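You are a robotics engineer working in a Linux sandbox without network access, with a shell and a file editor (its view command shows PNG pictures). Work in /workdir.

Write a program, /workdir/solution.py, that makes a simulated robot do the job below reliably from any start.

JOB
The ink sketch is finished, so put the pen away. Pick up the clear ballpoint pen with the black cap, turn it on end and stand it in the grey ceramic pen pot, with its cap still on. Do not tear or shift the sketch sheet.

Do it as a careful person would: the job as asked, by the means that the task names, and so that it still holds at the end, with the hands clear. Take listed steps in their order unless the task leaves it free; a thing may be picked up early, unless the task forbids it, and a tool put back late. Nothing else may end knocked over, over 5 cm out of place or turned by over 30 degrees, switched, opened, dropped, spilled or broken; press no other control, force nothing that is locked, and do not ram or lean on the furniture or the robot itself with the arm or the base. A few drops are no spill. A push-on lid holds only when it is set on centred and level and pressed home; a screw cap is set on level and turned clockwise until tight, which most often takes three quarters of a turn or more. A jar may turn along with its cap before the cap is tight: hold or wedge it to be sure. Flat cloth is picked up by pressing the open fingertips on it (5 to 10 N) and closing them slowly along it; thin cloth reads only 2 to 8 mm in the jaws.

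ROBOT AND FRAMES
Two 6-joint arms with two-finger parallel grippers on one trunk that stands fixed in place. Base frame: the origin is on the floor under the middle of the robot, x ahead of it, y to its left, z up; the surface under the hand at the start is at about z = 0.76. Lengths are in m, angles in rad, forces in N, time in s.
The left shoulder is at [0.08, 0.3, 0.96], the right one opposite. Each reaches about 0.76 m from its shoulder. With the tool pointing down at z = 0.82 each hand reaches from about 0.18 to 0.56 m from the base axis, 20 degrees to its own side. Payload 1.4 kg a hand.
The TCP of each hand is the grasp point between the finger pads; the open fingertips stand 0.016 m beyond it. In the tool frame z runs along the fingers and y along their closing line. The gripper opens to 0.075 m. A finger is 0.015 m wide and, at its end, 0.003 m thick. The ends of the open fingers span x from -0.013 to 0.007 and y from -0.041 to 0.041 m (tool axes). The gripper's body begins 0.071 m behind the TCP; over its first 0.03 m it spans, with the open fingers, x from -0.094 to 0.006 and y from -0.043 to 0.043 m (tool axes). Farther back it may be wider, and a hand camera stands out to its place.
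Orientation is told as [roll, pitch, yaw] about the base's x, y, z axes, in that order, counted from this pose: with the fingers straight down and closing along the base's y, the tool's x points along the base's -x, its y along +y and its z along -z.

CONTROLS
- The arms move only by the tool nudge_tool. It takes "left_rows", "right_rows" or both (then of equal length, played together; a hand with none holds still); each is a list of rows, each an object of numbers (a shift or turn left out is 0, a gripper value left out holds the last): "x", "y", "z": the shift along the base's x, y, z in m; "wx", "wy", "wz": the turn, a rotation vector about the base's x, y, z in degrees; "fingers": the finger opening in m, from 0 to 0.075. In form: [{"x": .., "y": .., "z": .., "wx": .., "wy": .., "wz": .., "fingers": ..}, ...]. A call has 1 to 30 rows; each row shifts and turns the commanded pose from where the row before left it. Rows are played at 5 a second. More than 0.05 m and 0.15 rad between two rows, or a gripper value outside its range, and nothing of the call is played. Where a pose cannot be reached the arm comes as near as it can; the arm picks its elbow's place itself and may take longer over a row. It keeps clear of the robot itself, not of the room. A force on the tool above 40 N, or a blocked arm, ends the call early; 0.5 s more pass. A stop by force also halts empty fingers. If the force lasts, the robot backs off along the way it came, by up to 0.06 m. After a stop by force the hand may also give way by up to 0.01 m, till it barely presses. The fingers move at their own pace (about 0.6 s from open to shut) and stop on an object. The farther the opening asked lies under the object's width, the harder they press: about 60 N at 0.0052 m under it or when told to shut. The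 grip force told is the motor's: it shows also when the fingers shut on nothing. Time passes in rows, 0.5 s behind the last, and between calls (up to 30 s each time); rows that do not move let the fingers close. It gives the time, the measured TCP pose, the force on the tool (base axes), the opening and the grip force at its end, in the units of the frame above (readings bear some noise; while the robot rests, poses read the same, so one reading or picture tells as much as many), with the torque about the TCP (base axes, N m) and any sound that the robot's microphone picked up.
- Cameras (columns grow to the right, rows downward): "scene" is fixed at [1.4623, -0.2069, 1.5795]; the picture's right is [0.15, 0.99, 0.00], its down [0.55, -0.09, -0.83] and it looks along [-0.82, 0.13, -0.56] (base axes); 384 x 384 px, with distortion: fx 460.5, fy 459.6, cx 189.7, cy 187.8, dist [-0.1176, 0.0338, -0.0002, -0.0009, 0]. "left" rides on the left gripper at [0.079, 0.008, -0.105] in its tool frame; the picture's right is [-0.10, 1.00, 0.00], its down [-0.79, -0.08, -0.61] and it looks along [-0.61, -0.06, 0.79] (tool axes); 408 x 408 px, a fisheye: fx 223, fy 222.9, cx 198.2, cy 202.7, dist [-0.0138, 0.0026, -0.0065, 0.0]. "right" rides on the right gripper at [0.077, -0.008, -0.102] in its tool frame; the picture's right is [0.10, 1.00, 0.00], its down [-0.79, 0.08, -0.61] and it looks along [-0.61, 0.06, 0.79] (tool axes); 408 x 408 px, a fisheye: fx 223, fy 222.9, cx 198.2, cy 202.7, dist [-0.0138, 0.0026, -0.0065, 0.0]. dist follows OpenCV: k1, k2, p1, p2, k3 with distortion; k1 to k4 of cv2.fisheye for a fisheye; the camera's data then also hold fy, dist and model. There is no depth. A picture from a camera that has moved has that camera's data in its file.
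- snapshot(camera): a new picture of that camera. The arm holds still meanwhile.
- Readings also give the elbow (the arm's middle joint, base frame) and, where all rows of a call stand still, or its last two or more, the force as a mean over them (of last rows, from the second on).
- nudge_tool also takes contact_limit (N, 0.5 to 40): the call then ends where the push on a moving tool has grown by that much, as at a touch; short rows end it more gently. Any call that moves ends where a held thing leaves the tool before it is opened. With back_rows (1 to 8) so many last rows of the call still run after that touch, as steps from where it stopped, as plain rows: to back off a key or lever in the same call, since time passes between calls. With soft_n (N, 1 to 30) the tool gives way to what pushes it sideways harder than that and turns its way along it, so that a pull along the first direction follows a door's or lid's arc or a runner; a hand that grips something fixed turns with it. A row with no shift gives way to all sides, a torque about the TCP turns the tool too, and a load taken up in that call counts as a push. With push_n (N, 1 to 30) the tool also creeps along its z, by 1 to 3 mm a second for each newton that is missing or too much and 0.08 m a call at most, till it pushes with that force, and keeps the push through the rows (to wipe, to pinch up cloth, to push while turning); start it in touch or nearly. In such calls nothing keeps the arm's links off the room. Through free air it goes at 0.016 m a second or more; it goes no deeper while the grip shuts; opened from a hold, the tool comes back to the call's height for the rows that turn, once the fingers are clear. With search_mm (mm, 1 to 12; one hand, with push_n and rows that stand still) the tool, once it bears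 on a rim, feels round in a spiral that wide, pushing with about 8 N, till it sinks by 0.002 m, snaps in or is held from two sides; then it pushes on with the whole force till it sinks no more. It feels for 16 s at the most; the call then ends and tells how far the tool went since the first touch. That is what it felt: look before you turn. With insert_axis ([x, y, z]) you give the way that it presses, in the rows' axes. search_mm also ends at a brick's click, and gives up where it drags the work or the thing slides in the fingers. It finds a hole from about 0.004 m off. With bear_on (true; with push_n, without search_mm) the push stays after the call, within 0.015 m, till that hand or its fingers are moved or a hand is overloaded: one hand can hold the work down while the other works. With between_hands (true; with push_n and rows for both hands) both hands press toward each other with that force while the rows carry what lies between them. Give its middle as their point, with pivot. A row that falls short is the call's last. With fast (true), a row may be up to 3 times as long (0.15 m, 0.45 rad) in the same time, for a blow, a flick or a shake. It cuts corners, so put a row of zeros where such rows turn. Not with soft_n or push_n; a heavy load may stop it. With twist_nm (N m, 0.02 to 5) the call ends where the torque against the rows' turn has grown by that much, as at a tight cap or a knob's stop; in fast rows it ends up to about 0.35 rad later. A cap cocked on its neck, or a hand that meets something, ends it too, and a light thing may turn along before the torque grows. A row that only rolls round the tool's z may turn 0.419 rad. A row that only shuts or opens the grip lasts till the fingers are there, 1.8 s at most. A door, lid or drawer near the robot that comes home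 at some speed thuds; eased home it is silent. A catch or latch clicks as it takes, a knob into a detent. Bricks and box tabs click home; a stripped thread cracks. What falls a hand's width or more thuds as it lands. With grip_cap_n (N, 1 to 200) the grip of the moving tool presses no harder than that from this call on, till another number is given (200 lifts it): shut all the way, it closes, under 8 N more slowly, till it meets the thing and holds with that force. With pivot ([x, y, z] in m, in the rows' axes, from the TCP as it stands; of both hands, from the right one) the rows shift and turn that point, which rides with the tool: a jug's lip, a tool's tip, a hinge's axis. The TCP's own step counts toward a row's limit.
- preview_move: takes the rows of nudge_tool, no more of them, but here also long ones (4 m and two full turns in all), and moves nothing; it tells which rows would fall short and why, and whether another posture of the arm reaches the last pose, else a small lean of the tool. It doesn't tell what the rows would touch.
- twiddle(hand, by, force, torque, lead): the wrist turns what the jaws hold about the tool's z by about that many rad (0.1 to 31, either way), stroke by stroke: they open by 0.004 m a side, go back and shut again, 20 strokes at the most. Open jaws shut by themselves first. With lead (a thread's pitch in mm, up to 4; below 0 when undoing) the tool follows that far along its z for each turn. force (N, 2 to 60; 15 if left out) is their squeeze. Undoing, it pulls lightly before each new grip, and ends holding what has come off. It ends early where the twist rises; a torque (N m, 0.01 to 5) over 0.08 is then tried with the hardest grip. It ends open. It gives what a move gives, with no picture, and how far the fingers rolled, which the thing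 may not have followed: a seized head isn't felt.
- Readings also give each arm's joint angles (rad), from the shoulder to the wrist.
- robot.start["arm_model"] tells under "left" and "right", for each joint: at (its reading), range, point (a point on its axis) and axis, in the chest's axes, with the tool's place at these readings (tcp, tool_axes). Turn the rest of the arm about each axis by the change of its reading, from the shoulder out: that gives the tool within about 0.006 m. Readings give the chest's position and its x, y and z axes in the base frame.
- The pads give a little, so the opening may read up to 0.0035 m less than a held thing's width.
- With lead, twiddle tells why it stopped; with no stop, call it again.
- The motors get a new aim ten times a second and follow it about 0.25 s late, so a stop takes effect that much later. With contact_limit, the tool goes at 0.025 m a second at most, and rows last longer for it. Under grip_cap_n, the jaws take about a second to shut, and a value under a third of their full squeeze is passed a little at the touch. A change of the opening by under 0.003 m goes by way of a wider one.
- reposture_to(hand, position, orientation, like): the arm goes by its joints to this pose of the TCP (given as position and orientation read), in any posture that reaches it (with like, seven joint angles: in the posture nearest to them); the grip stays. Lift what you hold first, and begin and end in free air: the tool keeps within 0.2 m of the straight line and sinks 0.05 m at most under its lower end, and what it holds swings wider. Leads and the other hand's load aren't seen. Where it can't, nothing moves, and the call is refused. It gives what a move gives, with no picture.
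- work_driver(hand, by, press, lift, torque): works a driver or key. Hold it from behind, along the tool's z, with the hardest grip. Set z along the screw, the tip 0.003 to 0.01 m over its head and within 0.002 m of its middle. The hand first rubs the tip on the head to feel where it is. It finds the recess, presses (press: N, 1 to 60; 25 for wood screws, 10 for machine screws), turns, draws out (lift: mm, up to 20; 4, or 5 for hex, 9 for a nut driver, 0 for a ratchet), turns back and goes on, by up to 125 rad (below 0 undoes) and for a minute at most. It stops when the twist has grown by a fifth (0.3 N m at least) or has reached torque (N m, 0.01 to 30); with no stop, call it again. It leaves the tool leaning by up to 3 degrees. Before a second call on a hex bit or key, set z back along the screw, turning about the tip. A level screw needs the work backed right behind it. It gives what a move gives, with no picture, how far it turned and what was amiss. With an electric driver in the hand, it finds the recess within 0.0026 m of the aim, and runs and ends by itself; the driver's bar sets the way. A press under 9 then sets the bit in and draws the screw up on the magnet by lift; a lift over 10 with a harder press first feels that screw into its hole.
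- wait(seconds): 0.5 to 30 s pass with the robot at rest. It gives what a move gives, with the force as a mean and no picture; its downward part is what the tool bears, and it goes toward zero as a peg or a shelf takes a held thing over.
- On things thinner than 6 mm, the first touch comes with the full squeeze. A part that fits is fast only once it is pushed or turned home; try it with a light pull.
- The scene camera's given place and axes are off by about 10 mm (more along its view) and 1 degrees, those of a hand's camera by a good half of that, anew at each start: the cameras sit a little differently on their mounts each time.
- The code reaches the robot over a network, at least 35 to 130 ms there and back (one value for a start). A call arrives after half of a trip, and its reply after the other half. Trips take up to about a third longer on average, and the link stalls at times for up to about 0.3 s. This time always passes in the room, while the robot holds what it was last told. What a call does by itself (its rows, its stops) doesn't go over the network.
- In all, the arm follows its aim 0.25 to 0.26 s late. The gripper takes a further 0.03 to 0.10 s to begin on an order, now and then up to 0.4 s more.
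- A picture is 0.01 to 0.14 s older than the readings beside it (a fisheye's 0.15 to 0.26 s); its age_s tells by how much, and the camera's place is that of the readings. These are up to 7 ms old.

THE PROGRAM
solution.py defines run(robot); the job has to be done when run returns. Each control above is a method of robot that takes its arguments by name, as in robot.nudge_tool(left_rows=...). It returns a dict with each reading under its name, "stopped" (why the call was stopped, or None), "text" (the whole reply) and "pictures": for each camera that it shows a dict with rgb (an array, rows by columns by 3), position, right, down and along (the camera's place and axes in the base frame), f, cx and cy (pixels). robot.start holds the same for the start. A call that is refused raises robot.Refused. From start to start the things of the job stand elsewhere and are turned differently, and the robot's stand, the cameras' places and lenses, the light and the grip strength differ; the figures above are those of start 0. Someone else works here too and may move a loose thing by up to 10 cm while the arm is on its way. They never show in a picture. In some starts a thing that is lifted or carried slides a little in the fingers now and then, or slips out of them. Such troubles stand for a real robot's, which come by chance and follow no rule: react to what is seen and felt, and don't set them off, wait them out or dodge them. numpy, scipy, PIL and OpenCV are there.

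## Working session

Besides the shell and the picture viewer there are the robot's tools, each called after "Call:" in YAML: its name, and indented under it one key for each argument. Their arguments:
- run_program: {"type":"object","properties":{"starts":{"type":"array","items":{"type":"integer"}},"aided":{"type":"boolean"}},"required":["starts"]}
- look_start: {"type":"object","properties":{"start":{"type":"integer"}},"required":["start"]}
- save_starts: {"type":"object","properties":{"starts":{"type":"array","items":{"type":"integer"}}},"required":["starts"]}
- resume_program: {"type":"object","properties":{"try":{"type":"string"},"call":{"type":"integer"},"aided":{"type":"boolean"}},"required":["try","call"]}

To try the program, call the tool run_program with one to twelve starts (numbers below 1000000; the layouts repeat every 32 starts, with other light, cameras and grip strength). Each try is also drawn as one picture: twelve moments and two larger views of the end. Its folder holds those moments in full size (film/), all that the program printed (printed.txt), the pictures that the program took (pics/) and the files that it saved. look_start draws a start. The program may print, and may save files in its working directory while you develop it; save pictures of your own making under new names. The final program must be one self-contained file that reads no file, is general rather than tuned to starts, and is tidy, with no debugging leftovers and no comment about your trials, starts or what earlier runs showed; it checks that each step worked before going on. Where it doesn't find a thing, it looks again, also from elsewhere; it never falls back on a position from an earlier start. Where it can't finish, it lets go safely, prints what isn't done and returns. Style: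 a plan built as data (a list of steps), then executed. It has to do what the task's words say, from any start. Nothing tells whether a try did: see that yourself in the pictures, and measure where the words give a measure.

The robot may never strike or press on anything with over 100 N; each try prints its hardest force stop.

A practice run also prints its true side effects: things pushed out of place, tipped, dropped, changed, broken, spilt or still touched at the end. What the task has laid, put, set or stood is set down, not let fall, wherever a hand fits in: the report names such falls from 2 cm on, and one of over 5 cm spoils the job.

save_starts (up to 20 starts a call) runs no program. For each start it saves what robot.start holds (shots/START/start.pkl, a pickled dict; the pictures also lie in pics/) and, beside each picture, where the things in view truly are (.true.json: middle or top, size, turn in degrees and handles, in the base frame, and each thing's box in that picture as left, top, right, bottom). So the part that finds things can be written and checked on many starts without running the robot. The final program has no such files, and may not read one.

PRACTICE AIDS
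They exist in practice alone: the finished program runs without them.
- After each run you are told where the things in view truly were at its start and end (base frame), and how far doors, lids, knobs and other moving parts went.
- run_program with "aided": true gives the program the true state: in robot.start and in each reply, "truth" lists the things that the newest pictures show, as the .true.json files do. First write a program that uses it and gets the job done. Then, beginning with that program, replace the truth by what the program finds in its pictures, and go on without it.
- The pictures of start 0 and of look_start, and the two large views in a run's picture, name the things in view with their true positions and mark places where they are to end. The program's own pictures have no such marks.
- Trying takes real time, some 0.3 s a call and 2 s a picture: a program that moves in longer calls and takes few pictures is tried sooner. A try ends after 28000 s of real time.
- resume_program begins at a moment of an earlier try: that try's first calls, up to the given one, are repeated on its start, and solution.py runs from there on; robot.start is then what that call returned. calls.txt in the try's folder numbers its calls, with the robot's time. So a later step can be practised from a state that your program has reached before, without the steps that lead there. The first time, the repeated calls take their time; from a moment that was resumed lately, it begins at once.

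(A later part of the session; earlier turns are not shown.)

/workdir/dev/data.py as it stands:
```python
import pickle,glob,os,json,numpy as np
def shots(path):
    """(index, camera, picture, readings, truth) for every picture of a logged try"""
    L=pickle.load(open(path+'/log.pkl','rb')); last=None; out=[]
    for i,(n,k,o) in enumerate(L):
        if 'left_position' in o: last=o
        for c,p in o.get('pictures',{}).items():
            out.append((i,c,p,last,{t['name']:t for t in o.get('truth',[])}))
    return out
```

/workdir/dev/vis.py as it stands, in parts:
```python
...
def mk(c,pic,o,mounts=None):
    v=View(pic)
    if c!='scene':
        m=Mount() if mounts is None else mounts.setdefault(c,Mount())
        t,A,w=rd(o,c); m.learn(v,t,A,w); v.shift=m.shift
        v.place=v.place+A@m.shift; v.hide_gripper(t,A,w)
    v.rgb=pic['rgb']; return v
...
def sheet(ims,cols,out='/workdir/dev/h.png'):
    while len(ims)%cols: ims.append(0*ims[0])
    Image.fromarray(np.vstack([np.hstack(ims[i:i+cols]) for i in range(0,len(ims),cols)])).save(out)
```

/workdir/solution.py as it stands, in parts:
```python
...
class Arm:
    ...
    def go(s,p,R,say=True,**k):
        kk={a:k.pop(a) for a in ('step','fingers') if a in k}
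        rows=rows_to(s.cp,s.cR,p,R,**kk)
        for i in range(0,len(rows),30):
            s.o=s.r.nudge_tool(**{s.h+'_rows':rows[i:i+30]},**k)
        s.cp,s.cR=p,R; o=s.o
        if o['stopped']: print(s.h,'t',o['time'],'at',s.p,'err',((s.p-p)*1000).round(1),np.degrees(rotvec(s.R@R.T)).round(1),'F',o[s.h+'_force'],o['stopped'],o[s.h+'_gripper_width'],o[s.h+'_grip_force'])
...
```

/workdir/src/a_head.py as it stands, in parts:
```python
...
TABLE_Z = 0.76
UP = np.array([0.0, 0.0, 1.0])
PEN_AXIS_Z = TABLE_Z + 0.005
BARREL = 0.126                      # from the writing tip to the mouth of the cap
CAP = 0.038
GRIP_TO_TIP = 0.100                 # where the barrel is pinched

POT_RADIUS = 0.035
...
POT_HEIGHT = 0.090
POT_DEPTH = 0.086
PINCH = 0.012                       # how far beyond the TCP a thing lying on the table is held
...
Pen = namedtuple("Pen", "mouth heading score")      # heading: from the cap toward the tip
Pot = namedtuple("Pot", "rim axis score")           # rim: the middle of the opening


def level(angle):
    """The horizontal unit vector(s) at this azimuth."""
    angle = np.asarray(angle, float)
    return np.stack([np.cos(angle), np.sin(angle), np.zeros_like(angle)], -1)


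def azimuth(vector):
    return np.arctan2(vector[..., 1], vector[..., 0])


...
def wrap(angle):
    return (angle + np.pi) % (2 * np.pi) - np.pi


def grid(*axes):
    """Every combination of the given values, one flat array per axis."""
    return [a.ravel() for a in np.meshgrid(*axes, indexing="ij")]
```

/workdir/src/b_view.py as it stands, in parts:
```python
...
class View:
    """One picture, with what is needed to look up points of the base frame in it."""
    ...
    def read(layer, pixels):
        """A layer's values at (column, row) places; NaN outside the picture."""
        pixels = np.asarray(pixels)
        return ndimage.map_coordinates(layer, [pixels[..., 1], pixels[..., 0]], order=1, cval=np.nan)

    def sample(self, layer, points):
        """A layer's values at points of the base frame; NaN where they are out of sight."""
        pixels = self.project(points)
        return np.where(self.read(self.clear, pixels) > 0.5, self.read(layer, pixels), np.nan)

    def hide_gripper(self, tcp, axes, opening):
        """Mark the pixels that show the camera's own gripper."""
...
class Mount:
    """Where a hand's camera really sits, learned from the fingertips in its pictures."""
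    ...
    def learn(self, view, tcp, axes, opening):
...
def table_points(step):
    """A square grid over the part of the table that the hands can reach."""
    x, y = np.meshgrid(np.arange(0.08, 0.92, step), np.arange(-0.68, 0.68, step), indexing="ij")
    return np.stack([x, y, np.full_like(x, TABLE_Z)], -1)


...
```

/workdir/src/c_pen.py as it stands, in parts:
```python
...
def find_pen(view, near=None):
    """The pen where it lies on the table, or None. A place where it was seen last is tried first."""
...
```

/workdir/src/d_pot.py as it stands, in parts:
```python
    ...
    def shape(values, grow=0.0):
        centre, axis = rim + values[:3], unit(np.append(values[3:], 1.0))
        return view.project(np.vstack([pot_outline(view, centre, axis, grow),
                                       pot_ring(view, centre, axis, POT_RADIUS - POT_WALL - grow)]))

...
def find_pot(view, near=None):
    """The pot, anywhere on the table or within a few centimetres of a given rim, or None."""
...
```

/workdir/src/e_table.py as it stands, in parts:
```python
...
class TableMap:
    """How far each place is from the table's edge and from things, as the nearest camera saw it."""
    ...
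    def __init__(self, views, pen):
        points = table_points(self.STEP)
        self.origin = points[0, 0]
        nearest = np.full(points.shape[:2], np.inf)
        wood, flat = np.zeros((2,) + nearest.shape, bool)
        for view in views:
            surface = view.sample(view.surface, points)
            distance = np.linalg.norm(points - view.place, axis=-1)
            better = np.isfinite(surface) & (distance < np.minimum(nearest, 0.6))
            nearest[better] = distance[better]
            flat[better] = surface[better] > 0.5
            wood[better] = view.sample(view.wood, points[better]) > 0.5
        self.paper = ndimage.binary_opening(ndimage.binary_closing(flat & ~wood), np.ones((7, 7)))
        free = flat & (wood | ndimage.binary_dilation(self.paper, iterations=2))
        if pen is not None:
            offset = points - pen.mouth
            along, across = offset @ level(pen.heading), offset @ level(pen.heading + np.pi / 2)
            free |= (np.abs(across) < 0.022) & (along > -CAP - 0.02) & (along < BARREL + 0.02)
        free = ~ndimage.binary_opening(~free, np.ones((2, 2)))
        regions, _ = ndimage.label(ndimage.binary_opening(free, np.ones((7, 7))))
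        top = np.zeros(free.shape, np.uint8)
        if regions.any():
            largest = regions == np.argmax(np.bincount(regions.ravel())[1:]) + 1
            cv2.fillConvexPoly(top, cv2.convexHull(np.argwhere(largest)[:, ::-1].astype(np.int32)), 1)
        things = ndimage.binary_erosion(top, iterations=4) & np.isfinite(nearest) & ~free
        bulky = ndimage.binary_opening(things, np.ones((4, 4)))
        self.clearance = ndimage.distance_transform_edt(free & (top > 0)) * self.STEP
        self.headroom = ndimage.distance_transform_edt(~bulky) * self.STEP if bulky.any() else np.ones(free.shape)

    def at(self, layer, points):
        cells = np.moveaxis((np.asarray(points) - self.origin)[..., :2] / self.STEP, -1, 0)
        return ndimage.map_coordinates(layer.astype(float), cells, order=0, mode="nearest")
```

View /workdir/dev/h.png

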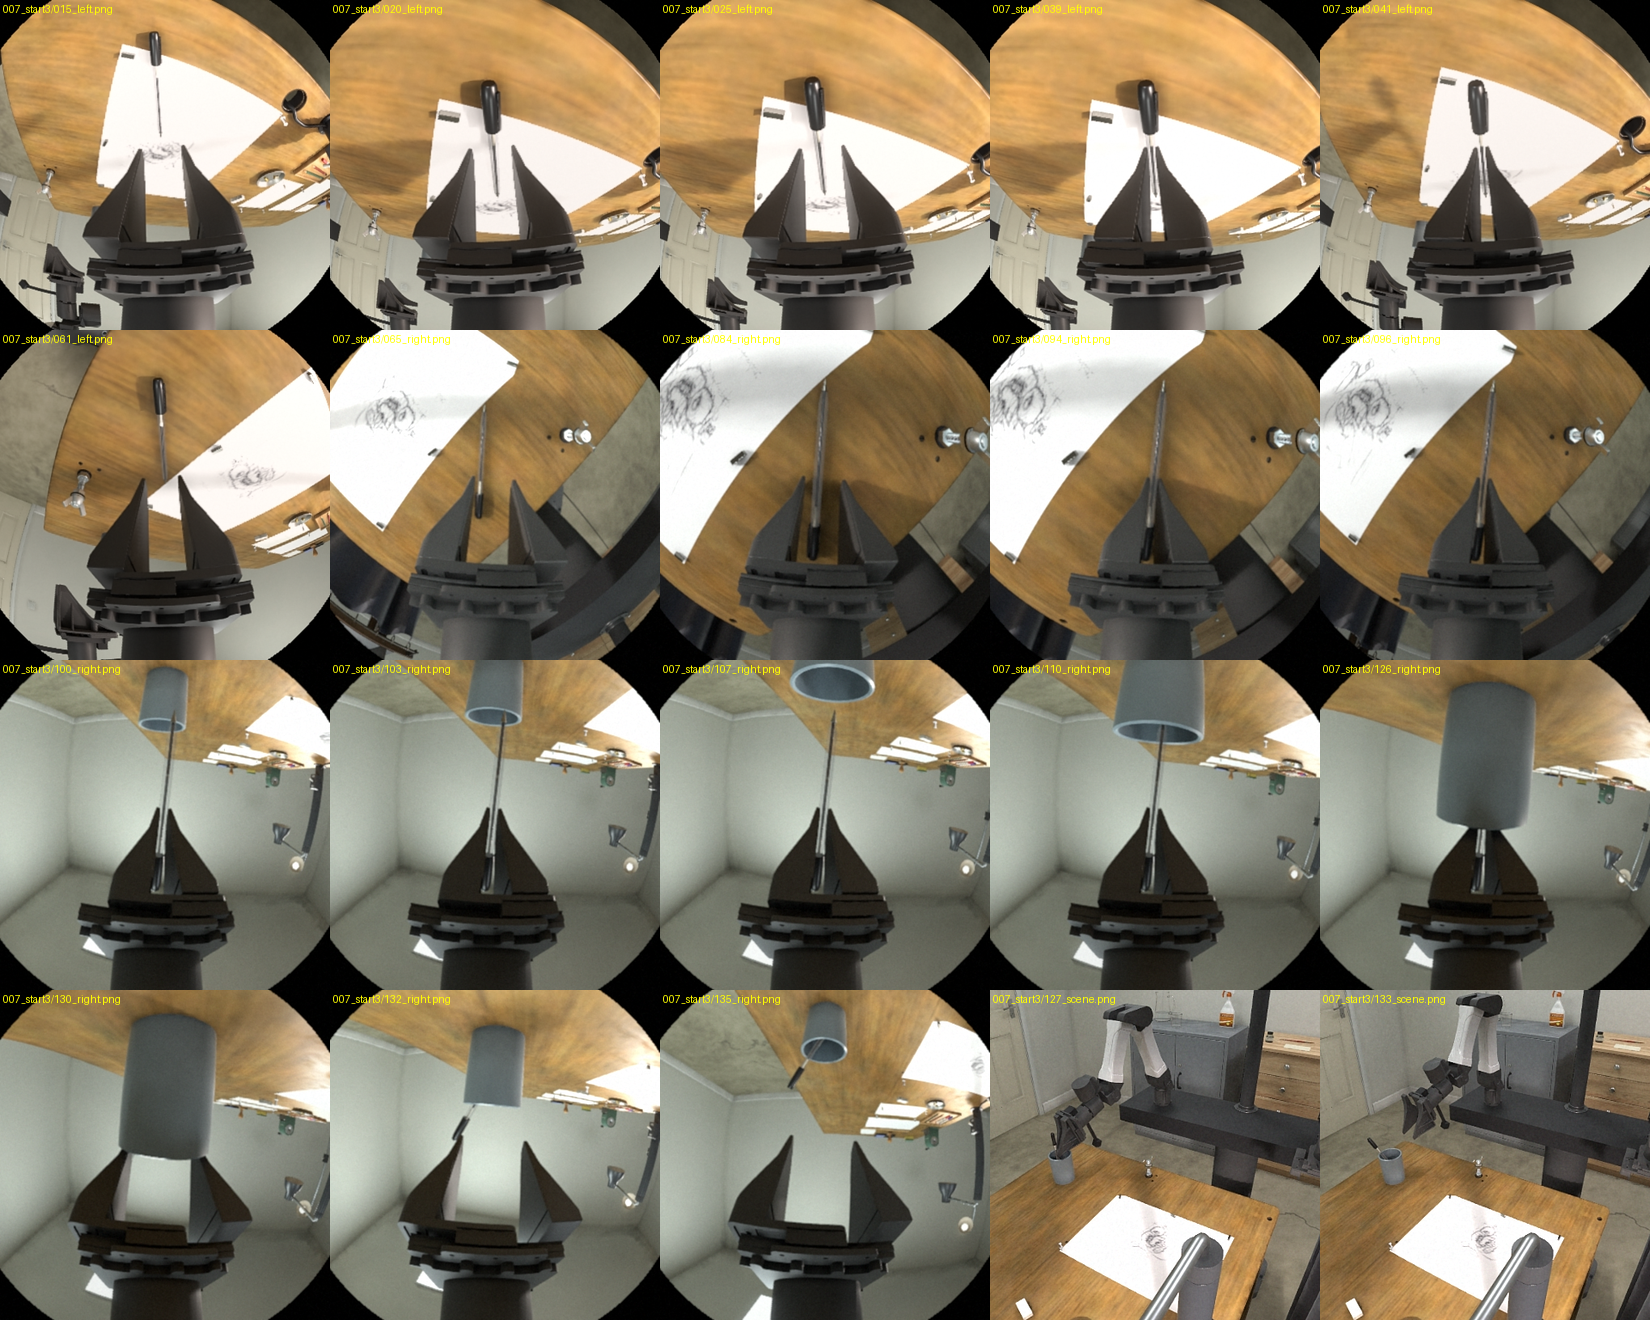

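```bash
cd /workdir && python - <<'EOF'
import re
s=open('src/a_head.py').read()
s=s.replace('''Pot = namedtuple("Pot", "rim axis score")           # rim: the middle of the opening
''','''Pot = namedtuple("Pot", "rim axis score")           # rim: the middle of the opening
Pose = namedtuple("Pose", "point yaw pitch")        # of the pinch; pitch swings the fingers off the camera's side
Grip = namedtuple("Grip", "to_tip tip_side lean")   # tip_side: the camera is over the tip, not over the cap
Step = namedtuple("Step", "action side details")


class Setback(Exception):
    """A step did not turn out as planned."""
''')
s=s.replace("GRIP_TO_TIP = 0.100                 # where the barrel is pinched\n","")
open('src/a_head.py','w').write(s)
EOF
cat > src/f_arm.py <<'EOF'
# ---------------------------------------------------------------- the arms

def tool_axes(pose):
    """The tool's x, y and z axes as the columns of a matrix, for one pose or many."""
    yaw, pitch = np.broadcast_arrays(pose.yaw, pose.pitch)
    sine, cosine = np.sin(pitch)[..., None], np.cos(pitch)[..., None]
    return np.stack([-cosine * level(yaw) - sine * UP, level(yaw + np.pi / 2),
                     sine * level(yaw) - cosine * UP], -1)


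def shifted(pose, shift):
    return pose._replace(point=pose.point + shift)


def shoulder(side):
    return np.array([0.06, SHOULDER_Y[side], 0.96])


def hand_parts(pose):
    """The middles and radii of balls that cover the camera, the gripper's body and the wrist."""
    middles = np.array([[0.078, 0, -0.104], [-0.06, 0, -0.10], [-0.02, 0, -0.10], [-0.044, 0, -0.166]])
    places = np.einsum("...ij,kj->...ki", tool_axes(pose), middles - [0, 0, PINCH])
    return pose.point[..., None, :] + places, np.array([0.025, 0.048, 0.048, 0.04])


def reach_margin(side, pose):
    """Roughly how far, in m, a pose lies inside what the arm can do without meeting the chest."""
    axes = tool_axes(pose)
    x, z = axes[..., 0], axes[..., 2]
    wrist = pose.point - (0.1663 + PINCH) * z - 0.044 * x - shoulder(side)
    ahead, aside = level(azimuth(wrist)), level(azimuth(wrist) + np.pi / 2)
    slope = np.arctan2(z[..., 2], (z * ahead).sum(-1))
    swing = np.arcsin((z * aside).sum(-1))
    unrolled = np.sin(slope)[..., None] * ahead - np.cos(slope)[..., None] * UP
    roll = np.arctan2((np.cross(unrolled, x) * z).sum(-1), (unrolled * x).sum(-1))

    out = (wrist * ahead).sum(-1) - 0.02 - 0.074 * np.cos(slope)
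    up = wrist[..., 2] - 0.074 * np.sin(slope)
    span, upper, fore = np.hypot(out, up), 0.264, 0.2522
    bend = np.arccos(np.clip((span ** 2 - upper ** 2 - fore ** 2) / (2 * upper * fore), -1, 1))
    upper_slope = np.arctan2(up, out) + np.arctan2(fore * np.sin(bend), upper + fore * np.cos(bend))
    nod = upper_slope - bend - 0.24 - slope
    spare_turn = np.minimum.reduce([1.536 - np.abs(nod), 1.5 - np.abs(swing), 2.06 - np.abs(roll),
                                    1.9 - np.abs(azimuth(wrist))])

    parts, radii = hand_parts(pose)
    from_chest = np.linalg.norm(parts - np.clip(parts, [-0.03, -0.41, 0.82], [0.165, 0.41, 0.90]), axis=-1)
    return np.minimum.reduce([upper + fore - span, span - 0.12, 0.12 * spare_turn, (from_chest - radii).min(-1)])


class Hand:
    """One arm. Its joints are soft, so the pose it is aimed at is kept apart from the one it reads."""

    def __init__(self, robot, side):
        self.robot, self.side = robot, side
        self.mount = Mount()
        self.trim = np.zeros(3)         # how far the aim has to lie from the goal of a descent
        self.note(robot.start)
        self.aim_tcp, self.aim_axes = self.tcp, self.axes

    def note(self, reading):
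        turn = Rotation.from_euler("xyz", reading[self.side + "_orientation"])
        self.tcp = np.array(reading[self.side + "_position"], float)
        self.axes = turn.as_matrix() * [-1, 1, -1]
        self.opening = reading[self.side + "_gripper_width"]

    def unwound(self, pose):
        """The same pose, with its yaw on the turn that the wrist can make."""
        ahead = azimuth(pose.point - shoulder(self.side))
        return pose._replace(yaw=ahead + wrap(pose.yaw - ahead))

    def pose_of(self, tcp, axes):
        yaw = azimuth(axes[:, 1]) - np.pi / 2
        return self.unwound(Pose(tcp + PINCH * axes[:, 2], yaw, np.arctan2(axes[:, 2] @ level(yaw), -axes[2, 2])))

    @property
    def pose(self):
        return self.pose_of(self.tcp, self.axes)

    @property
    def aim(self):
        return self.pose_of(self.aim_tcp, self.aim_axes)

    @property
    def lag(self):
        """How far the hand stands above its aim."""
        return self.tcp[2] - self.aim_tcp[2]

    def play(self, rows, **options):
        reading = self.robot.nudge_tool(**{self.side + "_rows": rows}, **options)
        self.note(reading)
        if reading["stopped"]:
            self.aim_tcp, self.aim_axes = self.tcp, self.axes
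            raise Setback(f"the {self.side} hand was stopped: {reading['stopped']}")

    def move(self, goal, pace=0.03):
        """Shift the aim to a pose along a straight line, by at most `pace` in a row."""
        start, goal = self.aim, self.unwound(goal)
        turn = np.hypot(goal.yaw - start.yaw, goal.pitch - start.pitch)
        count = int(max(np.linalg.norm(goal.point - start.point) / pace, turn / 0.1)) + 1
        for shares in np.array_split(np.arange(1, count + 1) / count, count // 29 + 1):
            rows = []
            for share in shares:
                pose = Pose(*(a + share * (b - a) for a, b in zip(start, goal)))
                axes = tool_axes(pose)
                tcp = pose.point - PINCH * axes[:, 2]
                twist = Rotation.from_matrix(axes @ self.aim_axes.T).as_rotvec(degrees=True)
                rows.append(dict(zip(("x", "y", "z", "wx", "wy", "wz"), map(float, [*(tcp - self.aim_tcp), *twist]))))
                self.aim_tcp, self.aim_axes = tcp, axes
            self.play(rows + [{"x": 0.0}])
        if np.linalg.norm(self.tcp - self.aim_tcp) > 0.035:
            raise Setback(f"the {self.side} hand did not get where it was sent")

    def lift(self, height, pace=0.02):
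        self.move(shifted(self.aim, height * UP), pace)

    def fingers(self, opening):
        self.play([{"fingers": opening}] * 3, grip_cap_n=25)

    def come_down(self, goal, run_up=0.03):
        """Reach a pose from above: the joints' friction then always leaves the hand off by the same."""
        above = shifted(goal, self.trim + run_up * UP)
        if self.aim.point[2] < above.point[2] - 0.01:
            self.lift(above.point[2] - self.aim.point[2])
        self.move(above)
        self.lift(-run_up, pace=0.005)
        self.trim = self.aim.point - self.pose.point

    def sink(self, lowest):
        """Creep down to a height, or until something bears the hand. Tells whether something does."""
        heights, lags = [self.pose.point[2]], [self.lag]
        while heights[-1] > lowest + 0.0004:
            self.lift(-np.clip(0.7 * (heights[-1] - lowest), 0.0008, 0.002))
            heights.append(self.pose.point[2])
            lags.append(self.lag)
            still = [lag for lag, height in zip(lags, heights) if height < heights[-1] + 0.0008]
            if lags[-1] - still[0] > 0.005 and lags[-1] > max(np.median(lags[:3]), 0.004) + 0.006:
                self.lift(0.004)
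                return True
        return False

    def look(self):
        view = View(self.robot.snapshot(camera=self.side)["pictures"][self.side])
        self.mount.learn(view, self.tcp, self.axes, self.opening)
        view.place += self.axes @ self.mount.shift
        view.hide_gripper(self.tcp, self.axes, self.opening)
        return view


EOF
cat > src/g_plan.py <<'EOF'
# ---------------------------------------------------------------- planning

HOVER = 0.07                        # above the pen, for the first close look
RIM_GAP = 0.025                     # between the pen's tip and the rim, on the way in
STAND_OFF = 0.07                    # short of the pot, for the close look
ROOMY = 0.03                        # a margin that needs no bettering

STANDING_GRIPS = [Grip(0.1, True, np.radians(lean)) for lean in (20, 10)]
CARRYING_GRIPS = [Grip(to_tip, tip_side, np.radians(lean)) for to_tip in (0.1, 0.07, 0.04)
                  for tip_side in (False, True) for lean in (0, 10, -10, 20, -20, 30, -30)]


def grip_pose(grip, pen, height=0.0):
    """The pose that pinches a lying pen, or one above it. The fingers lean toward the tip."""
    point = pen.mouth + (BARREL - grip.to_tip) * level(pen.heading) + height * UP
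    if grip.tip_side:
        return Pose(point, pen.heading + np.pi, -grip.lean)
    return Pose(point, pen.heading, grip.lean)


def entry_pose(grip, rim, yaw, tilt, height, short=0.0):
    """The pose that holds the pen on end, its tip at a height over the rim and so far short of the pot."""
    behind = short + (grip.to_tip - POT_DEPTH / 2) * np.sin(tilt)
    point = rim - np.multiply.outer(behind, np.ones(3)) * level(yaw) \
        + np.multiply.outer(height + grip.to_tip * np.cos(tilt), UP)
    return Pose(point, yaw, np.pi / 2 - grip.lean + tilt)


def hand_room(pose, table, pot=None):
    """How far the hand stays from bulky things, taken to be as tall as the pot."""
    parts, radii = hand_parts(pose)
    beside = table.at(table.headroom, parts)
    if pot is not None:
        beside = np.minimum(beside, np.linalg.norm((parts - pot.rim)[..., :2], axis=-1) - POT_RADIUS)
    over = parts[..., 2] - TABLE_Z - POT_HEIGHT
    return (np.hypot(np.maximum(beside, 0), np.maximum(over, 0)) - radii).min(-1)


def merit(margin):
    """Margins as scores to be added up: 0 when roomy, falling ever faster as they shrink."""
    return -np.maximum(1 - margin / ROOMY, 0) ** 2


def reach_merit(side, *poses):
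    margin = np.minimum.reduce([reach_margin(side, pose) for pose in poses])
    return np.where(margin > 0.003, 3 * merit(margin), -np.inf)


def grip_merit(side, grip, pen, table, pot):
    """How well a hand can take, or lay down, a pen that lies there."""
    low = grip_pose(grip, pen)
    return reach_merit(side, low, shifted(low, HOVER * UP)) + merit(hand_room(low, table, pot))


def best_entry(side, grip, pot, table):
    """The merit, yaw and tilt of the best way for a hand to bring the pen into the pot."""
    turn, tilt = np.radians(grid(np.arange(-90, 91, 5), [0, -8, 8, 15]))
    yaw = azimuth(pot.rim - shoulder(side)) + turn
    rim = np.append(pot.rim[:2], TABLE_Z + POT_HEIGHT)
    short, over, inside = (entry_pose(grip, rim, yaw, tilt, *where)
                           for where in ((RIM_GAP, STAND_OFF), (RIM_GAP + 0.02,), (-POT_DEPTH,)))
    scores = reach_merit(side, short, over, inside) + merit(hand_room(inside, table)) \
        - 0.2 * turn ** 2 - 3 * np.abs(tilt)
    best = np.argmax(scores)
    return scores[best], yaw[best], tilt[best]


def resting_places(table, pot):
    """Ways for the pen to lie on a free spot, best on bare wood, and the merit of each."""
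    points = table_points(0.016).reshape(-1, 3) + (PEN_AXIS_Z - TABLE_Z) * UP
    points = points[table.at(table.clearance, points) > 0.02]
    index, heading = grid(np.arange(len(points)), np.radians(np.arange(-180, 180, 10)))
    line = points[index, None] + np.linspace(-CAP, BARREL, 9)[:, None] * level(heading)[:, None]
    clearance = table.at(table.clearance, line).min(-1)
    if pot is not None:
        clearance = np.minimum(clearance, np.linalg.norm((line - pot.rim)[..., :2], axis=-1).min(-1) - 0.08)
    free = clearance > 0.015
    off_paper = table.at(table.off_paper, line[free])
    scores = 6 * merit(clearance[free] / 2) + merit(off_paper / 1.5).mean(-1)
    return Pen(points[index[free]], heading[free], 1.0), scores


def make_plan(pen, pot, table, held):
    """The steps that take the pen to the pot, from the table or from the hand that holds it."""
    finishers = {(side, grip): best_entry(side, grip, pot, table)[0] - 0.3 * rank
                 for side in SHOULDER_Y for rank, grip in enumerate(STANDING_GRIPS)}
    finishers = {hold: score for hold, score in finishers.items() if score > -np.inf}
    if held:
        starters = {held: 0.0}
    else:
        starters = {(side, grip): grip_merit(side, grip, pen, table, pot) - grip.lean ** 2 - 5 * (0.1 - grip.to_tip)
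                    for side in SHOULDER_Y for grip in CARRYING_GRIPS}
        starters = {hold: score for hold, score in starters.items() if score > -np.inf}

    def opening(side, grip):
        return [] if held else [Step("pick", side, {"grip": grip})]

    def ending(side):
        return [Step("stand", side, {}), Step("confirm", side, {}), Step("park", side, {})]

    options = [(starters[hold] + finishers[hold], opening(*hold) + ending(hold[0]))
               for hold in finishers if hold in starters]
    places, place_scores = resting_places(table, pot)
    if len(place_scores):
        retake = {hold: score + grip_merit(*hold, places, table, pot) for hold, score in finishers.items()}
        for giver in sorted(starters, key=starters.get, reverse=True)[:16]:
            laying = starters[giver] + place_scores + grip_merit(*giver, places, table, pot)
            for (taker, grip), taking in retake.items():
                best = np.argmax(laying + taking)
                place = Pen(places.mouth[best], places.heading[best], 1.0)
                relay = [Step("lay", giver[0], {"place": place}), Step("pick", taker, {"grip": grip})]
                options.append((laying[best] + taking[best] - 1.5, opening(*giver) + relay + ending(taker)))
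    score, plan = max(options, key=lambda option: option[0], default=(-np.inf, []))
    return plan if score > -np.inf else []


EOF
python - <<'EOF'
s=open('/workdir/src/e_table.py').read()
s=s.replace("""        self.paper = ndimage.binary_opening(ndimage.binary_closing(flat & ~wood), np.ones((7, 7)))
        free = flat & (wood | ndimage.binary_dilation(self.paper, iterations=2))
""","""        paper = ndimage.binary_opening(ndimage.binary_closing(flat & ~wood), np.ones((7, 7)))
        free = flat & (wood | ndimage.binary_dilation(paper, iterations=2))
""")
s=s.replace("""        self.clearance = ndimage.distance_transform_edt(free & (top > 0)) * self.STEP
        self.headroom = ndimage.distance_transform_edt(~bulky) * self.STEP if bulky.any() else np.ones(free.shape)
""","""        self.clearance, self.headroom, self.off_paper = (
            ndimage.distance_transform_edt(~taken) * self.STEP if taken.any() else np.ones(taken.shape)
            for taken in (~free | (top == 0), bulky, paper))
""")
s=s.replace("ndimage.map_coordinates(layer.astype(float), cells","ndimage.map_coordinates(layer, cells")
open('/workdir/src/e_table.py','w').write(s)
EOF
cat > src/h_job.py <<'EOF'
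# ---------------------------------------------------------------- the job

VIEWPOINTS = [(side, Pose(np.array(point), *np.radians(turn))) for side, point, turn in [
    ("right", (0.38, -0.25, 1.05), (0, 32)),
    ("right", (0.34, -0.12, 1.03), (35, 12)),
    ("left", (0.38, 0.22, 1.03), (-20, 22)),
    ("left", (0.30, 0.32, 1.03), (0, 0)),
    ("left", (0.52, 0.14, 1.00), (-20, 30)),
    ("left", (0.36, 0.08, 1.00), (-60, 5)),
    ("left", (0.42, 0.36, 1.02), (30, 30)),
    ("right", (0.52, -0.14, 1.00), (20, 30)),
    ("right", (0.32, -0.32, 1.03), (0, 0)),
    ("right", (0.52, -0.32, 1.03), (-10, 35)),
]]
USUAL_VIEWPOINTS = 4
TRAVEL_Z = 0.97
PICK_OPENING = 0.034
ROUNDS = 10


class Job:
    """What the robot knows of the scene, and the steps that a plan is made of."""

    def __init__(self, robot):
        self.robot = robot
        self.hands = {side: Hand(robot, side) for side in SHOULDER_Y}
        self.pen = self.pot = self.table = None
        self.held = None                # the side and the grip that hold the pen
        self.doubted = []               # where a close look did not bear a sighting out
        self.done = False

    def travel(self, hand, goal, height=TRAVEL_Z):
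        """Rise, cross the table at that height, and come down to a pose."""
        if hand.aim.point[2] < height - 0.01:
            hand.lift(height - hand.aim.point[2], pace=0.03)
        if goal.point[2] < height:
            hand.move(shifted(goal, (height - goal.point[2]) * UP))
        hand.move(goal)

    def park(self, hand):
        rest = Pose(np.array([0.32, 1.1 * SHOULDER_Y[hand.side], 1.0]), 0.0, 0.0)
        if np.linalg.norm(hand.aim.point - rest.point) > 0.06:
            self.travel(hand, rest)

    def take_turn(self, side):
        """The hand of that side, with the other one out of its way."""
        for other in self.hands.values():
            if other.side != side:
                self.park(other)
        return self.hands[side]

    def survey(self):
        """Look the table over for the pen, the pot and free room; from more places while one is missing."""
        views, pens, pots = [], [], []

        def study(view):
            for found, sightings in ((None if self.held else find_pen(view), pens), (find_pot(view), pots)):
                if found:
                    doubts = sum(np.linalg.norm(found[0] - place) < 0.06 for place in self.doubted)
                    sightings.append((found.score - np.linalg.norm(found[0] - view.place) - 0.3 * doubts, found))

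        for count, (side, pose) in enumerate(VIEWPOINTS):
            if count >= USUAL_VIEWPOINTS and all(any(trust > 0.2 for trust, _ in s) for s in (pens, pots)):
                break
            hand = self.take_turn(side)
            self.travel(hand, pose)
            views.append(hand.look())
            study(views[-1])
        else:
            self.park(hand)
            study(View(self.robot.snapshot(camera="scene")["pictures"]["scene"]))
        self.pen, self.pot = (max(s, key=lambda sighting: sighting[0])[1] if s else None for s in (pens, pots))
        self.table = TableMap(views, self.pen)

    def holds_pen(self, hand):
        return 0.003 < hand.opening < 0.013

    def check_hold(self, hand):
        if not self.holds_pen(hand):
            raise Setback("the pen is not in the fingers")

    def see_pen(self, hand, grip, table_error=0.0):
        """Look at the pen from close by. Tells how far the pinch is off, along the pen and across it."""
        view = hand.look()
        view.place -= table_error * UP
        pen = find_pen(view, near=self.pen)
        if pen is None:
            self.doubted.append(self.pen.mouth)
            self.pen = None
            raise Setback("the pen is not where it was seen")
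        self.pen = pen
        goal = grip_pose(grip, pen)
        if reach_margin(hand.side, goal) < 0 or abs(wrap(goal.yaw - hand.pose.yaw)) > 0.6:
            raise Setback("the pen does not lie as planned")
        offset = hand.pose.point - goal.point
        print(f"  pen seen {pen.mouth.round(3)} {np.degrees(pen.heading):.0f} s {pen.score:.2f} off {(1000 * offset).round()}")  # DEBUG
        return abs(offset @ level(pen.heading)), abs(offset @ level(pen.heading + np.pi / 2))

    def pick(self, hand, grip):
        """Take the lying pen by its barrel."""
        self.travel(hand, grip_pose(grip, self.pen, HOVER), height=0.9)
        hand.fingers(PICK_OPENING)
        self.see_pen(hand, grip)
        hand.trim = np.array([0, 0, -0.005])
        hand.move(grip_pose(grip, self.pen, HOVER))
        hand.come_down(grip_pose(grip, self.pen, 0.035))
        self.see_pen(hand, grip)
        for _ in range(4):
            hand.come_down(grip_pose(grip, self.pen, 0.02))
            along, across = self.see_pen(hand, grip)
            if along < 0.012 and across < 0.005:
                break
        else:
            raise Setback("the fingers do not line up with the pen")

        if not hand.sink(PEN_AXIS_Z - 0.02):
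            raise Setback("the fingers did not meet the table")
        table_error = hand.pose.point[2] - PEN_AXIS_Z
        print(f"  table error {table_error * 1000:.1f}")  # DEBUG
        self.see_pen(hand, grip, table_error)
        for _ in range(4):
            hand.come_down(grip_pose(grip, self.pen, table_error + 0.007))
            hand.sink(PEN_AXIS_Z + table_error + 0.0008)
            along, across = self.see_pen(hand, grip, table_error)
            if along < 0.006 and across < 0.005:
                break
        else:
            raise Setback("the fingers do not line up with the pen")

        hand.fingers(0.0)
        self.held = hand.side, grip
        self.check_hold(hand)
        hand.lift(0.05, pace=0.01)
        self.check_hold(hand)
        hand.look()  # DEBUG

    def lay(self, hand, place):
        """Lay the held pen down on the table."""
        grip = self.held[1]
        self.travel(hand, grip_pose(grip, place, 0.05), height=0.86)
        self.check_hold(hand)
        hand.look()  # DEBUG
        hand.trim = np.array([0, 0, -0.005])
        hand.come_down(grip_pose(grip, place, 0.022))
        if not hand.sink(PEN_AXIS_Z - 0.02):
            raise Setback("the pen did not meet the table")
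        print(f"  lay error {(hand.pose.point[2] - PEN_AXIS_Z) * 1000:.1f}")  # DEBUG
        hand.fingers(PICK_OPENING)
        self.held, self.pen = None, place
        hand.lift(HOVER, pace=0.01)
        self.see_pen(hand, grip)

    def see_pot(self, hand, anywhere):
        view = hand.look()
        pot = find_pot(view, near=self.pot.rim) or (anywhere and find_pot(view))
        if not pot:
            raise Setback("the pot is not where it was seen")
        moved = np.linalg.norm((pot.rim - self.pot.rim)[:2])
        self.pot = pot
        print(f"  pot seen {pot.rim.round(3)} s {pot.score:.2f}")  # DEBUG
        return moved

    def stand(self, hand):
        """Turn the held pen on end, lower it into the pot until it stands, and let go."""
        grip = self.held[1]
        for _ in range(4):
            score, yaw, tilt = best_entry(hand.side, grip, self.pot, self.table)
            if score == -np.inf:
                raise Setback("the pot is out of this hand's reach")
            rim = np.append(self.pot.rim[:2], TABLE_Z + POT_HEIGHT)
            short = entry_pose(grip, rim, yaw, tilt, RIM_GAP + 0.01, STAND_OFF)
            self.travel(hand, short._replace(pitch=short.pitch - 0.2), height=0.93)
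            self.check_hold(hand)
            if self.see_pot(hand, anywhere=True) < 0.02:
                break
        else:
            raise Setback("the pot does not stay in one place")

        def entry(height, short=0.0):
            return entry_pose(grip, self.pot.rim, yaw, tilt, height, short)

        hand.trim = np.array([0, 0, -0.005])
        hand.come_down(entry(RIM_GAP - 0.01, STAND_OFF))
        self.see_pot(hand, anywhere=False)
        hand.come_down(entry(RIM_GAP - 0.01))
        hand.look()  # DEBUG
        if hand.sink(entry(-0.015).point[2]):
            raise Setback("the pen met something at the rim")
        self.see_pot(hand, anywhere=False)
        print(f"  entry off {((hand.pose.point - entry(0).point) * 1000).round()}")  # DEBUG
        hand.move(shifted(entry(0.02 - POT_DEPTH), hand.trim), pace=0.005)
        touched = hand.sink(entry(-POT_DEPTH - 0.02).point[2])
        print(f"  floor {touched} {((hand.pose.point - entry(-POT_DEPTH).point) * 1000).round()}")  # DEBUG
        hand.look()  # DEBUG
        self.check_hold(hand)
        hand.lift(0.006)
        hand.fingers(0.05)
        self.held = self.pen = None
        hand.move(shifted(hand.aim, -0.09 * hand.aim_axes[:, 2]), pace=0.01)

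    def confirm(self, hand):
        """See that the pen stands in the pot."""
        hand.look()  # DEBUG
        hand.lift(0.1)
        hand.move(hand.aim._replace(pitch=np.radians(40)))
        hand.look()  # DEBUG
        self.done = True

    def recover(self):
        """After a setback: keep a pen that is still held, and bring the hands up."""
        for hand in self.hands.values():
            if self.held and self.held[0] == hand.side and not self.holds_pen(hand):
                self.held = self.pen = None
            if not (self.held and self.held[0] == hand.side) and hand.opening < 0.025:
                hand.fingers(PICK_OPENING)
            if hand.aim.point[2] < 0.9:
                hand.lift(0.1)

    def carry_out(self, plan):
        for step in plan:
            print(f"{step.action}: {step.side} hand")
            print("  ", step.details)  # DEBUG
            getattr(self, step.action)(self.take_turn(step.side), **step.details)


def run(robot):
    job = Job(robot)
    for _ in range(ROUNDS):
        try:
            if not (job.pot and (job.pen or job.held)):
                job.survey()
            if not (job.pot and (job.pen or job.held)):
                raise Setback("the pen or the pot was not found")
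            plan = make_plan(job.pen, job.pot, job.table, job.held)
            if not plan:
                job.pen = job.pot = None
                raise Setback("no way to take the pen to the pot was found")
            job.carry_out(plan)
        except Setback as setback:
            print("setback:", setback)
            job.recover()
        if job.done:
            print("the pen stands in the pot")
            return
EOF
cat > dev/rec.py <<'EOF'


# ---- dev only
import pickle
class Rec:
    def __init__(s,r): s.r=r; s.log=[('start',{},r.start)]; s.start=r.start; s.Refused=r.Refused
    def __getattr__(s,n):
        f=getattr(s.r,n)
        def g(**k):
            o=f(**k); s.log.append((n,k,o)); return o
        return g
_run=run
_print=print
def run(robot):
    r=Rec(robot); notes=[]
    def note(*a):
        t=' '.join(map(str,a)); notes.append(f'[{len(r.log)-1}] {t}')
        if not t.startswith(' ') and not t.endswith(' hand'): _print(t)
    globals()['print']=note
    try: _run(r)
    finally:
        pickle.dump(r.log,open('log.pkl','wb')); open('notes.txt','w').write('\n'.join(notes)+'\n')
EOF
cat > dev/build.sh <<'EOF'
#!/bin/bash
# build.sh dev|final
cd /workdir
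if [ "$1" = final ]; then cat src/*.py | grep -v '# DEBUG$' > solution.py; else cat src/*.py dev/rec.py > solution.py; fi
python -c "import ast;ast.parse(open('/workdir/solution.py').read())" && wc -l solution.py
EOF
chmod +x dev/build.sh; dev/build.sh dev
cat > dev/t_plan.py <<'EOF'
from vis import *
for r in ('007_start0','007_start3','007_start5','007_start18'):
    S=shots('/workdir/runs/'+r); mounts={}; views=[]
    for i,c,p,o,T in S:
        if i==0 or c=='scene': continue
        if len(views)<4: views.append(mk(c,p,o,mounts))
    T=S[0][4]
    a,b=np.array(T['ballpoint pen']['centre']),np.array(T['pen cap']['centre']); h=azimuth(a-b)
    pen=Pen(b+0.019*level(h),h,1); pot=Pot(np.array(T['pen pot']['centre'])+0.045*UP,UP,1)
    t=time.time(); table=TableMap(views,pen); plan=make_plan(pen,pot,table,None)
    print(r,pen,pot.rim,time.time()-t)
    for s in plan:
        print('  ',s.action,s.side,s.details)
        if s.action=='pick': g=s.details['grip']; print('      margin',reach_margin(s.side,grip_pose(g,pen)),reach_margin(s.side,grip_pose(g,pen,HOVER)),hand_room(grip_pose(g,pen),table,pot))
        if s.action=='lay': pen=s.details['place']; print('      margin',np.degrees(pen.heading),reach_margin(s.side,grip_pose(g,pen)),hand_room(grip_pose(g,pen),table,pot),table.at(table.clearance,pen.mouth+np.linspace(-CAP,BARREL,5)[:,None]*level(pen.heading)))
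        if s.action=='stand': print('      ',best_entry(s.side,g,pot,table))
print([round(float(reach_margin(s,p)),3) for s,p in VIEWPOINTS], reach_margin('left',Pose(np.array([.32,.33,1.0]),0.,0.)))
EOF
cd dev && python t_plan.py
```

```text
952 solution.py
007_start0 Pen(mouth=array([0.4914, 0.1895, 0.766 ]), heading=np.float64(-1.1695675277900475), score=1) [ 0.665 -0.274  0.85 ] 0.5851497650146484
   pick left {'grip': Grip(to_tip=0.1, tip_side=False, lean=np.float64(0.17453292519943295))}
      margin 0.07066046030923717 0.05556013858844211 0.26385279291958047
   lay left {'place': Pen(mouth=array([ 0.368, -0.008,  0.765]), heading=np.float64(-1.0471975511965976), score=1.0)}
      margin -59.99999999999999 0.07171596603852759 0.0467192152297935 [0.056  0.0841 0.0805 0.0688 0.0761]
   pick right {'grip': Grip(to_tip=0.1, tip_side=True, lean=np.float64(0.3490658503988659))}
      margin 0.06706252657948018 0.04347852534630869 0.07631464122911297
   stand right {}
       (np.float64(-0.0), np.float64(0.042948779373187855), np.float64(0.0))
   confirm right {}
   park right {}
007_start3 Pen(mouth=array([0.5414, 0.1395, 0.766 ]), heading=np.float64(-1.1695675277900475), score=1) [ 0.526 -0.393  0.85 ] 0.29670119285583496
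   pick left {'grip': Grip(to_tip=0.1, tip_side=False, lean=np.float64(0.3490658503988659))}
      margin 0.03815363154504969 0.024368726610588254 0.2235593196509581
   lay left {'place': Pen(mouth=array([0.416, 0.008, 0.765]), heading=np.float64(-0.8726646259971648), score=1.0)}
      margin -50.0 0.09057312971831816 0.07502004115198506 [0.064  0.0894 0.1087 0.0899 0.07  ]
   pick right {'grip': Grip(to_tip=0.1, tip_side=True, lean=np.float64(0.3490658503988659))}
      margin 0.052418912388596584 0.041379279087915784 0.09179322123900802
   stand right {}
       (np.float64(-0.0), np.float64(-0.19698284835866203), np.float64(0.0))
   confirm right {}
   park right {}
007_start5 Pen(mouth=array([0.2136, 0.4109, 0.766 ]), heading=np.float64(-0.3830770655370072), score=1) [0.548 0.016 0.85 ] 0.8417422771453857
   pick left {'grip': Grip(to_tip=0.04, tip_side=False, lean=np.float64(0.0))}
      margin 0.03104301014704485 0.05145141585570392 0.15430669786242868
   lay left {'place': Pen(mouth=array([0.448, 0.12 , 0.765]), heading=np.float64(0.8726646259971648), score=1.0)}
      margin 50.0 0.05426273410569421 0.056503588455133924 [0.0734 0.0764 0.0874 0.116  0.1209]
   pick left {'grip': Grip(to_tip=0.1, tip_side=True, lean=np.float64(0.3490658503988659))}
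      margin 0.04785286792867536 0.04785286792867536 0.02534642868241209
   stand left {}
       (np.float64(-0.007130578998652741), np.float64(-0.527054560967638), np.float64(0.0))
   confirm left {}
   park left {}
007_start18 Pen(mouth=array([0.4914, 0.1395, 0.766 ]), heading=np.float64(-1.1695675277900475), score=1) [ 0.45  -0.277  0.85 ] 0.4582705497741699
   pick left {'grip': Grip(to_tip=0.04, tip_side=False, lean=np.float64(0.3490658503988659))}
      margin 0.043744029108641114 0.02987730865112942 0.0167612260356422
   lay left {'place': Pen(mouth=array([ 0.384, -0.008,  0.765]), heading=np.float64(-1.2217304763960306), score=1.0)}
      margin -70.0 0.04879350021271078 0.027245800713635165 [0.06   0.0824 0.0951 0.0645 0.0506]
   pick right {'grip': Grip(to_tip=0.1, tip_side=True, lean=np.float64(0.3490658503988659))}
      margin 0.05020141946976718 0.0268655144056512 0.07170913362957956
   stand right {}
       (np.float64(-0.0), np.float64(0.058906130846260576), np.float64(0.0))
   confirm right {}
   park right {}
[0.059, 0.016, 0.043, -0.004, 0.045, 0.003, 0.065, 0.045, -0.005, 0.067] 0.010004666742894273
```

```bash
cd /workdir/dev && cat > t_map.py <<'EOF'
from vis import *
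def mapim(table,views,pen=None,place=None,T=None):
    P=table_points(table.STEP); best=np.full(P.shape[:2],9.); im=np.zeros(P.shape,np.uint8)
    for v in views:
        c=np.stack([v.sample(v.rgb[...,k].astype(np.float32),P) for k in range(3)],-1); d=np.linalg.norm(P-v.place,axis=-1)
        m=np.isfinite(c[...,0])&(d<np.minimum(best,.6)); best[m]=d[m]; im[m]=c[m]
    im2=im.copy(); im2[table.clearance==0]=im2[table.clearance==0]//2+np.uint8([100,0,0]); im2[table.headroom==0]=(0,0,255)
    for p,col in((pen,(0,255,0)),(place,(255,0,255))):
        if p is not None:
            q=((p.mouth+np.array([-CAP,BARREL])[:,None]*level(p.heading)-table.origin)[:,1::-1]/table.STEP).astype(int); cv2.line(im2,tuple(map(int,q[0])),tuple(map(int,q[1])),col)
    return cv2.resize(np.vstack([im[::-1,::-1],im2[::-1,::-1]]),None,fx=1.3,fy=1.3)
if __name__=='__main__':
  ims=[]
  for r in ('007_start0','007_start3','007_start5','007_start18'):
    S=shots('/workdir/runs/'+r); mounts={}; views=[]
    for i,c,p,o,T in S:
        if i==0 or c=='scene': continue
        if len(views)<4: views.append(mk(c,p,o,mounts))
    T=S[0][4]
    a,b=np.array(T['ballpoint pen']['centre']),np.array(T['pen cap']['centre']); h=azimuth(a-b)
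    pen=Pen(b+0.019*level(h),h,1); pot=Pot(np.array(T['pen pot']['centre'])+0.045*UP,UP,1)
    table=TableMap(views,pen); plan=make_plan(pen,pot,table,None)
    ims.append(mapim(table,views,pen,plan[1].details.get('place')))
  sheet(ims,4)
EOF
python t_map.py
```

```text
(no output)
```

View /workdir/dev/h.png

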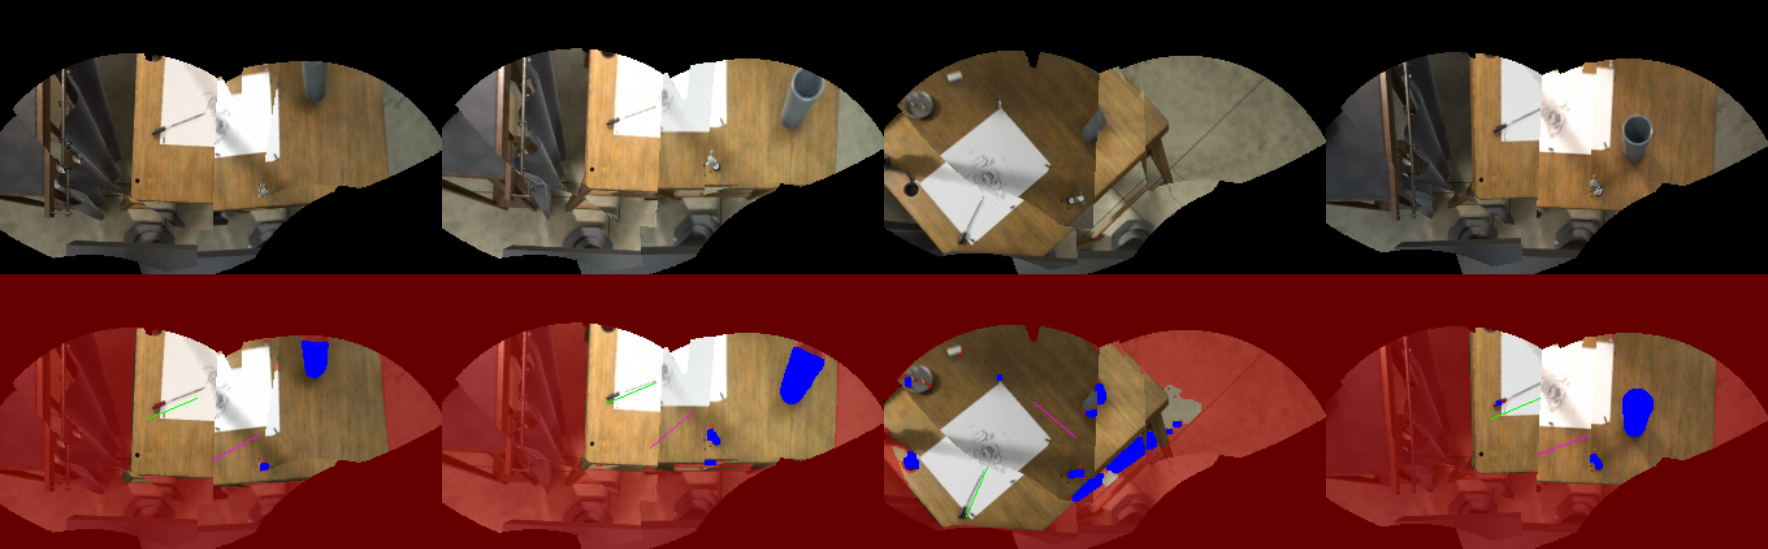

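```bash
cd /workdir && python - <<'EOF'
s=open('src/e_table.py').read()
s=s.replace("free |= (np.abs(across) < 0.022) & (along > -CAP - 0.02) & (along < BARREL + 0.02)","free |= (np.abs(across) < 0.04) & (along > -CAP - 0.03) & (along < BARREL + 0.03)")
open('src/e_table.py','w').write(s)
s=open('src/h_job.py').read()
s=s.replace('("left", (0.30, 0.32, 1.03), (0, 0))','("left", (0.30, 0.32, 1.01), (0, 6))').replace('("right", (0.32, -0.32, 1.03), (0, 0))','("right", (0.30, -0.32, 1.01), (0, 6))').replace('(0.36, 0.08, 1.00), (-60, 5)','(0.36, 0.08, 0.99), (-50, 10)')
s=s.replace("1.1 * SHOULDER_Y[hand.side], 1.0]), 0.0, 0.0)","1.1 * SHOULDER_Y[hand.side], 1.0]), 0.0, 0.2)").replace("height=0.86)","height=0.88)")
open('src/h_job.py','w').write(s)
EOF
dev/build.sh dev
```

```text
952 solution.py
```

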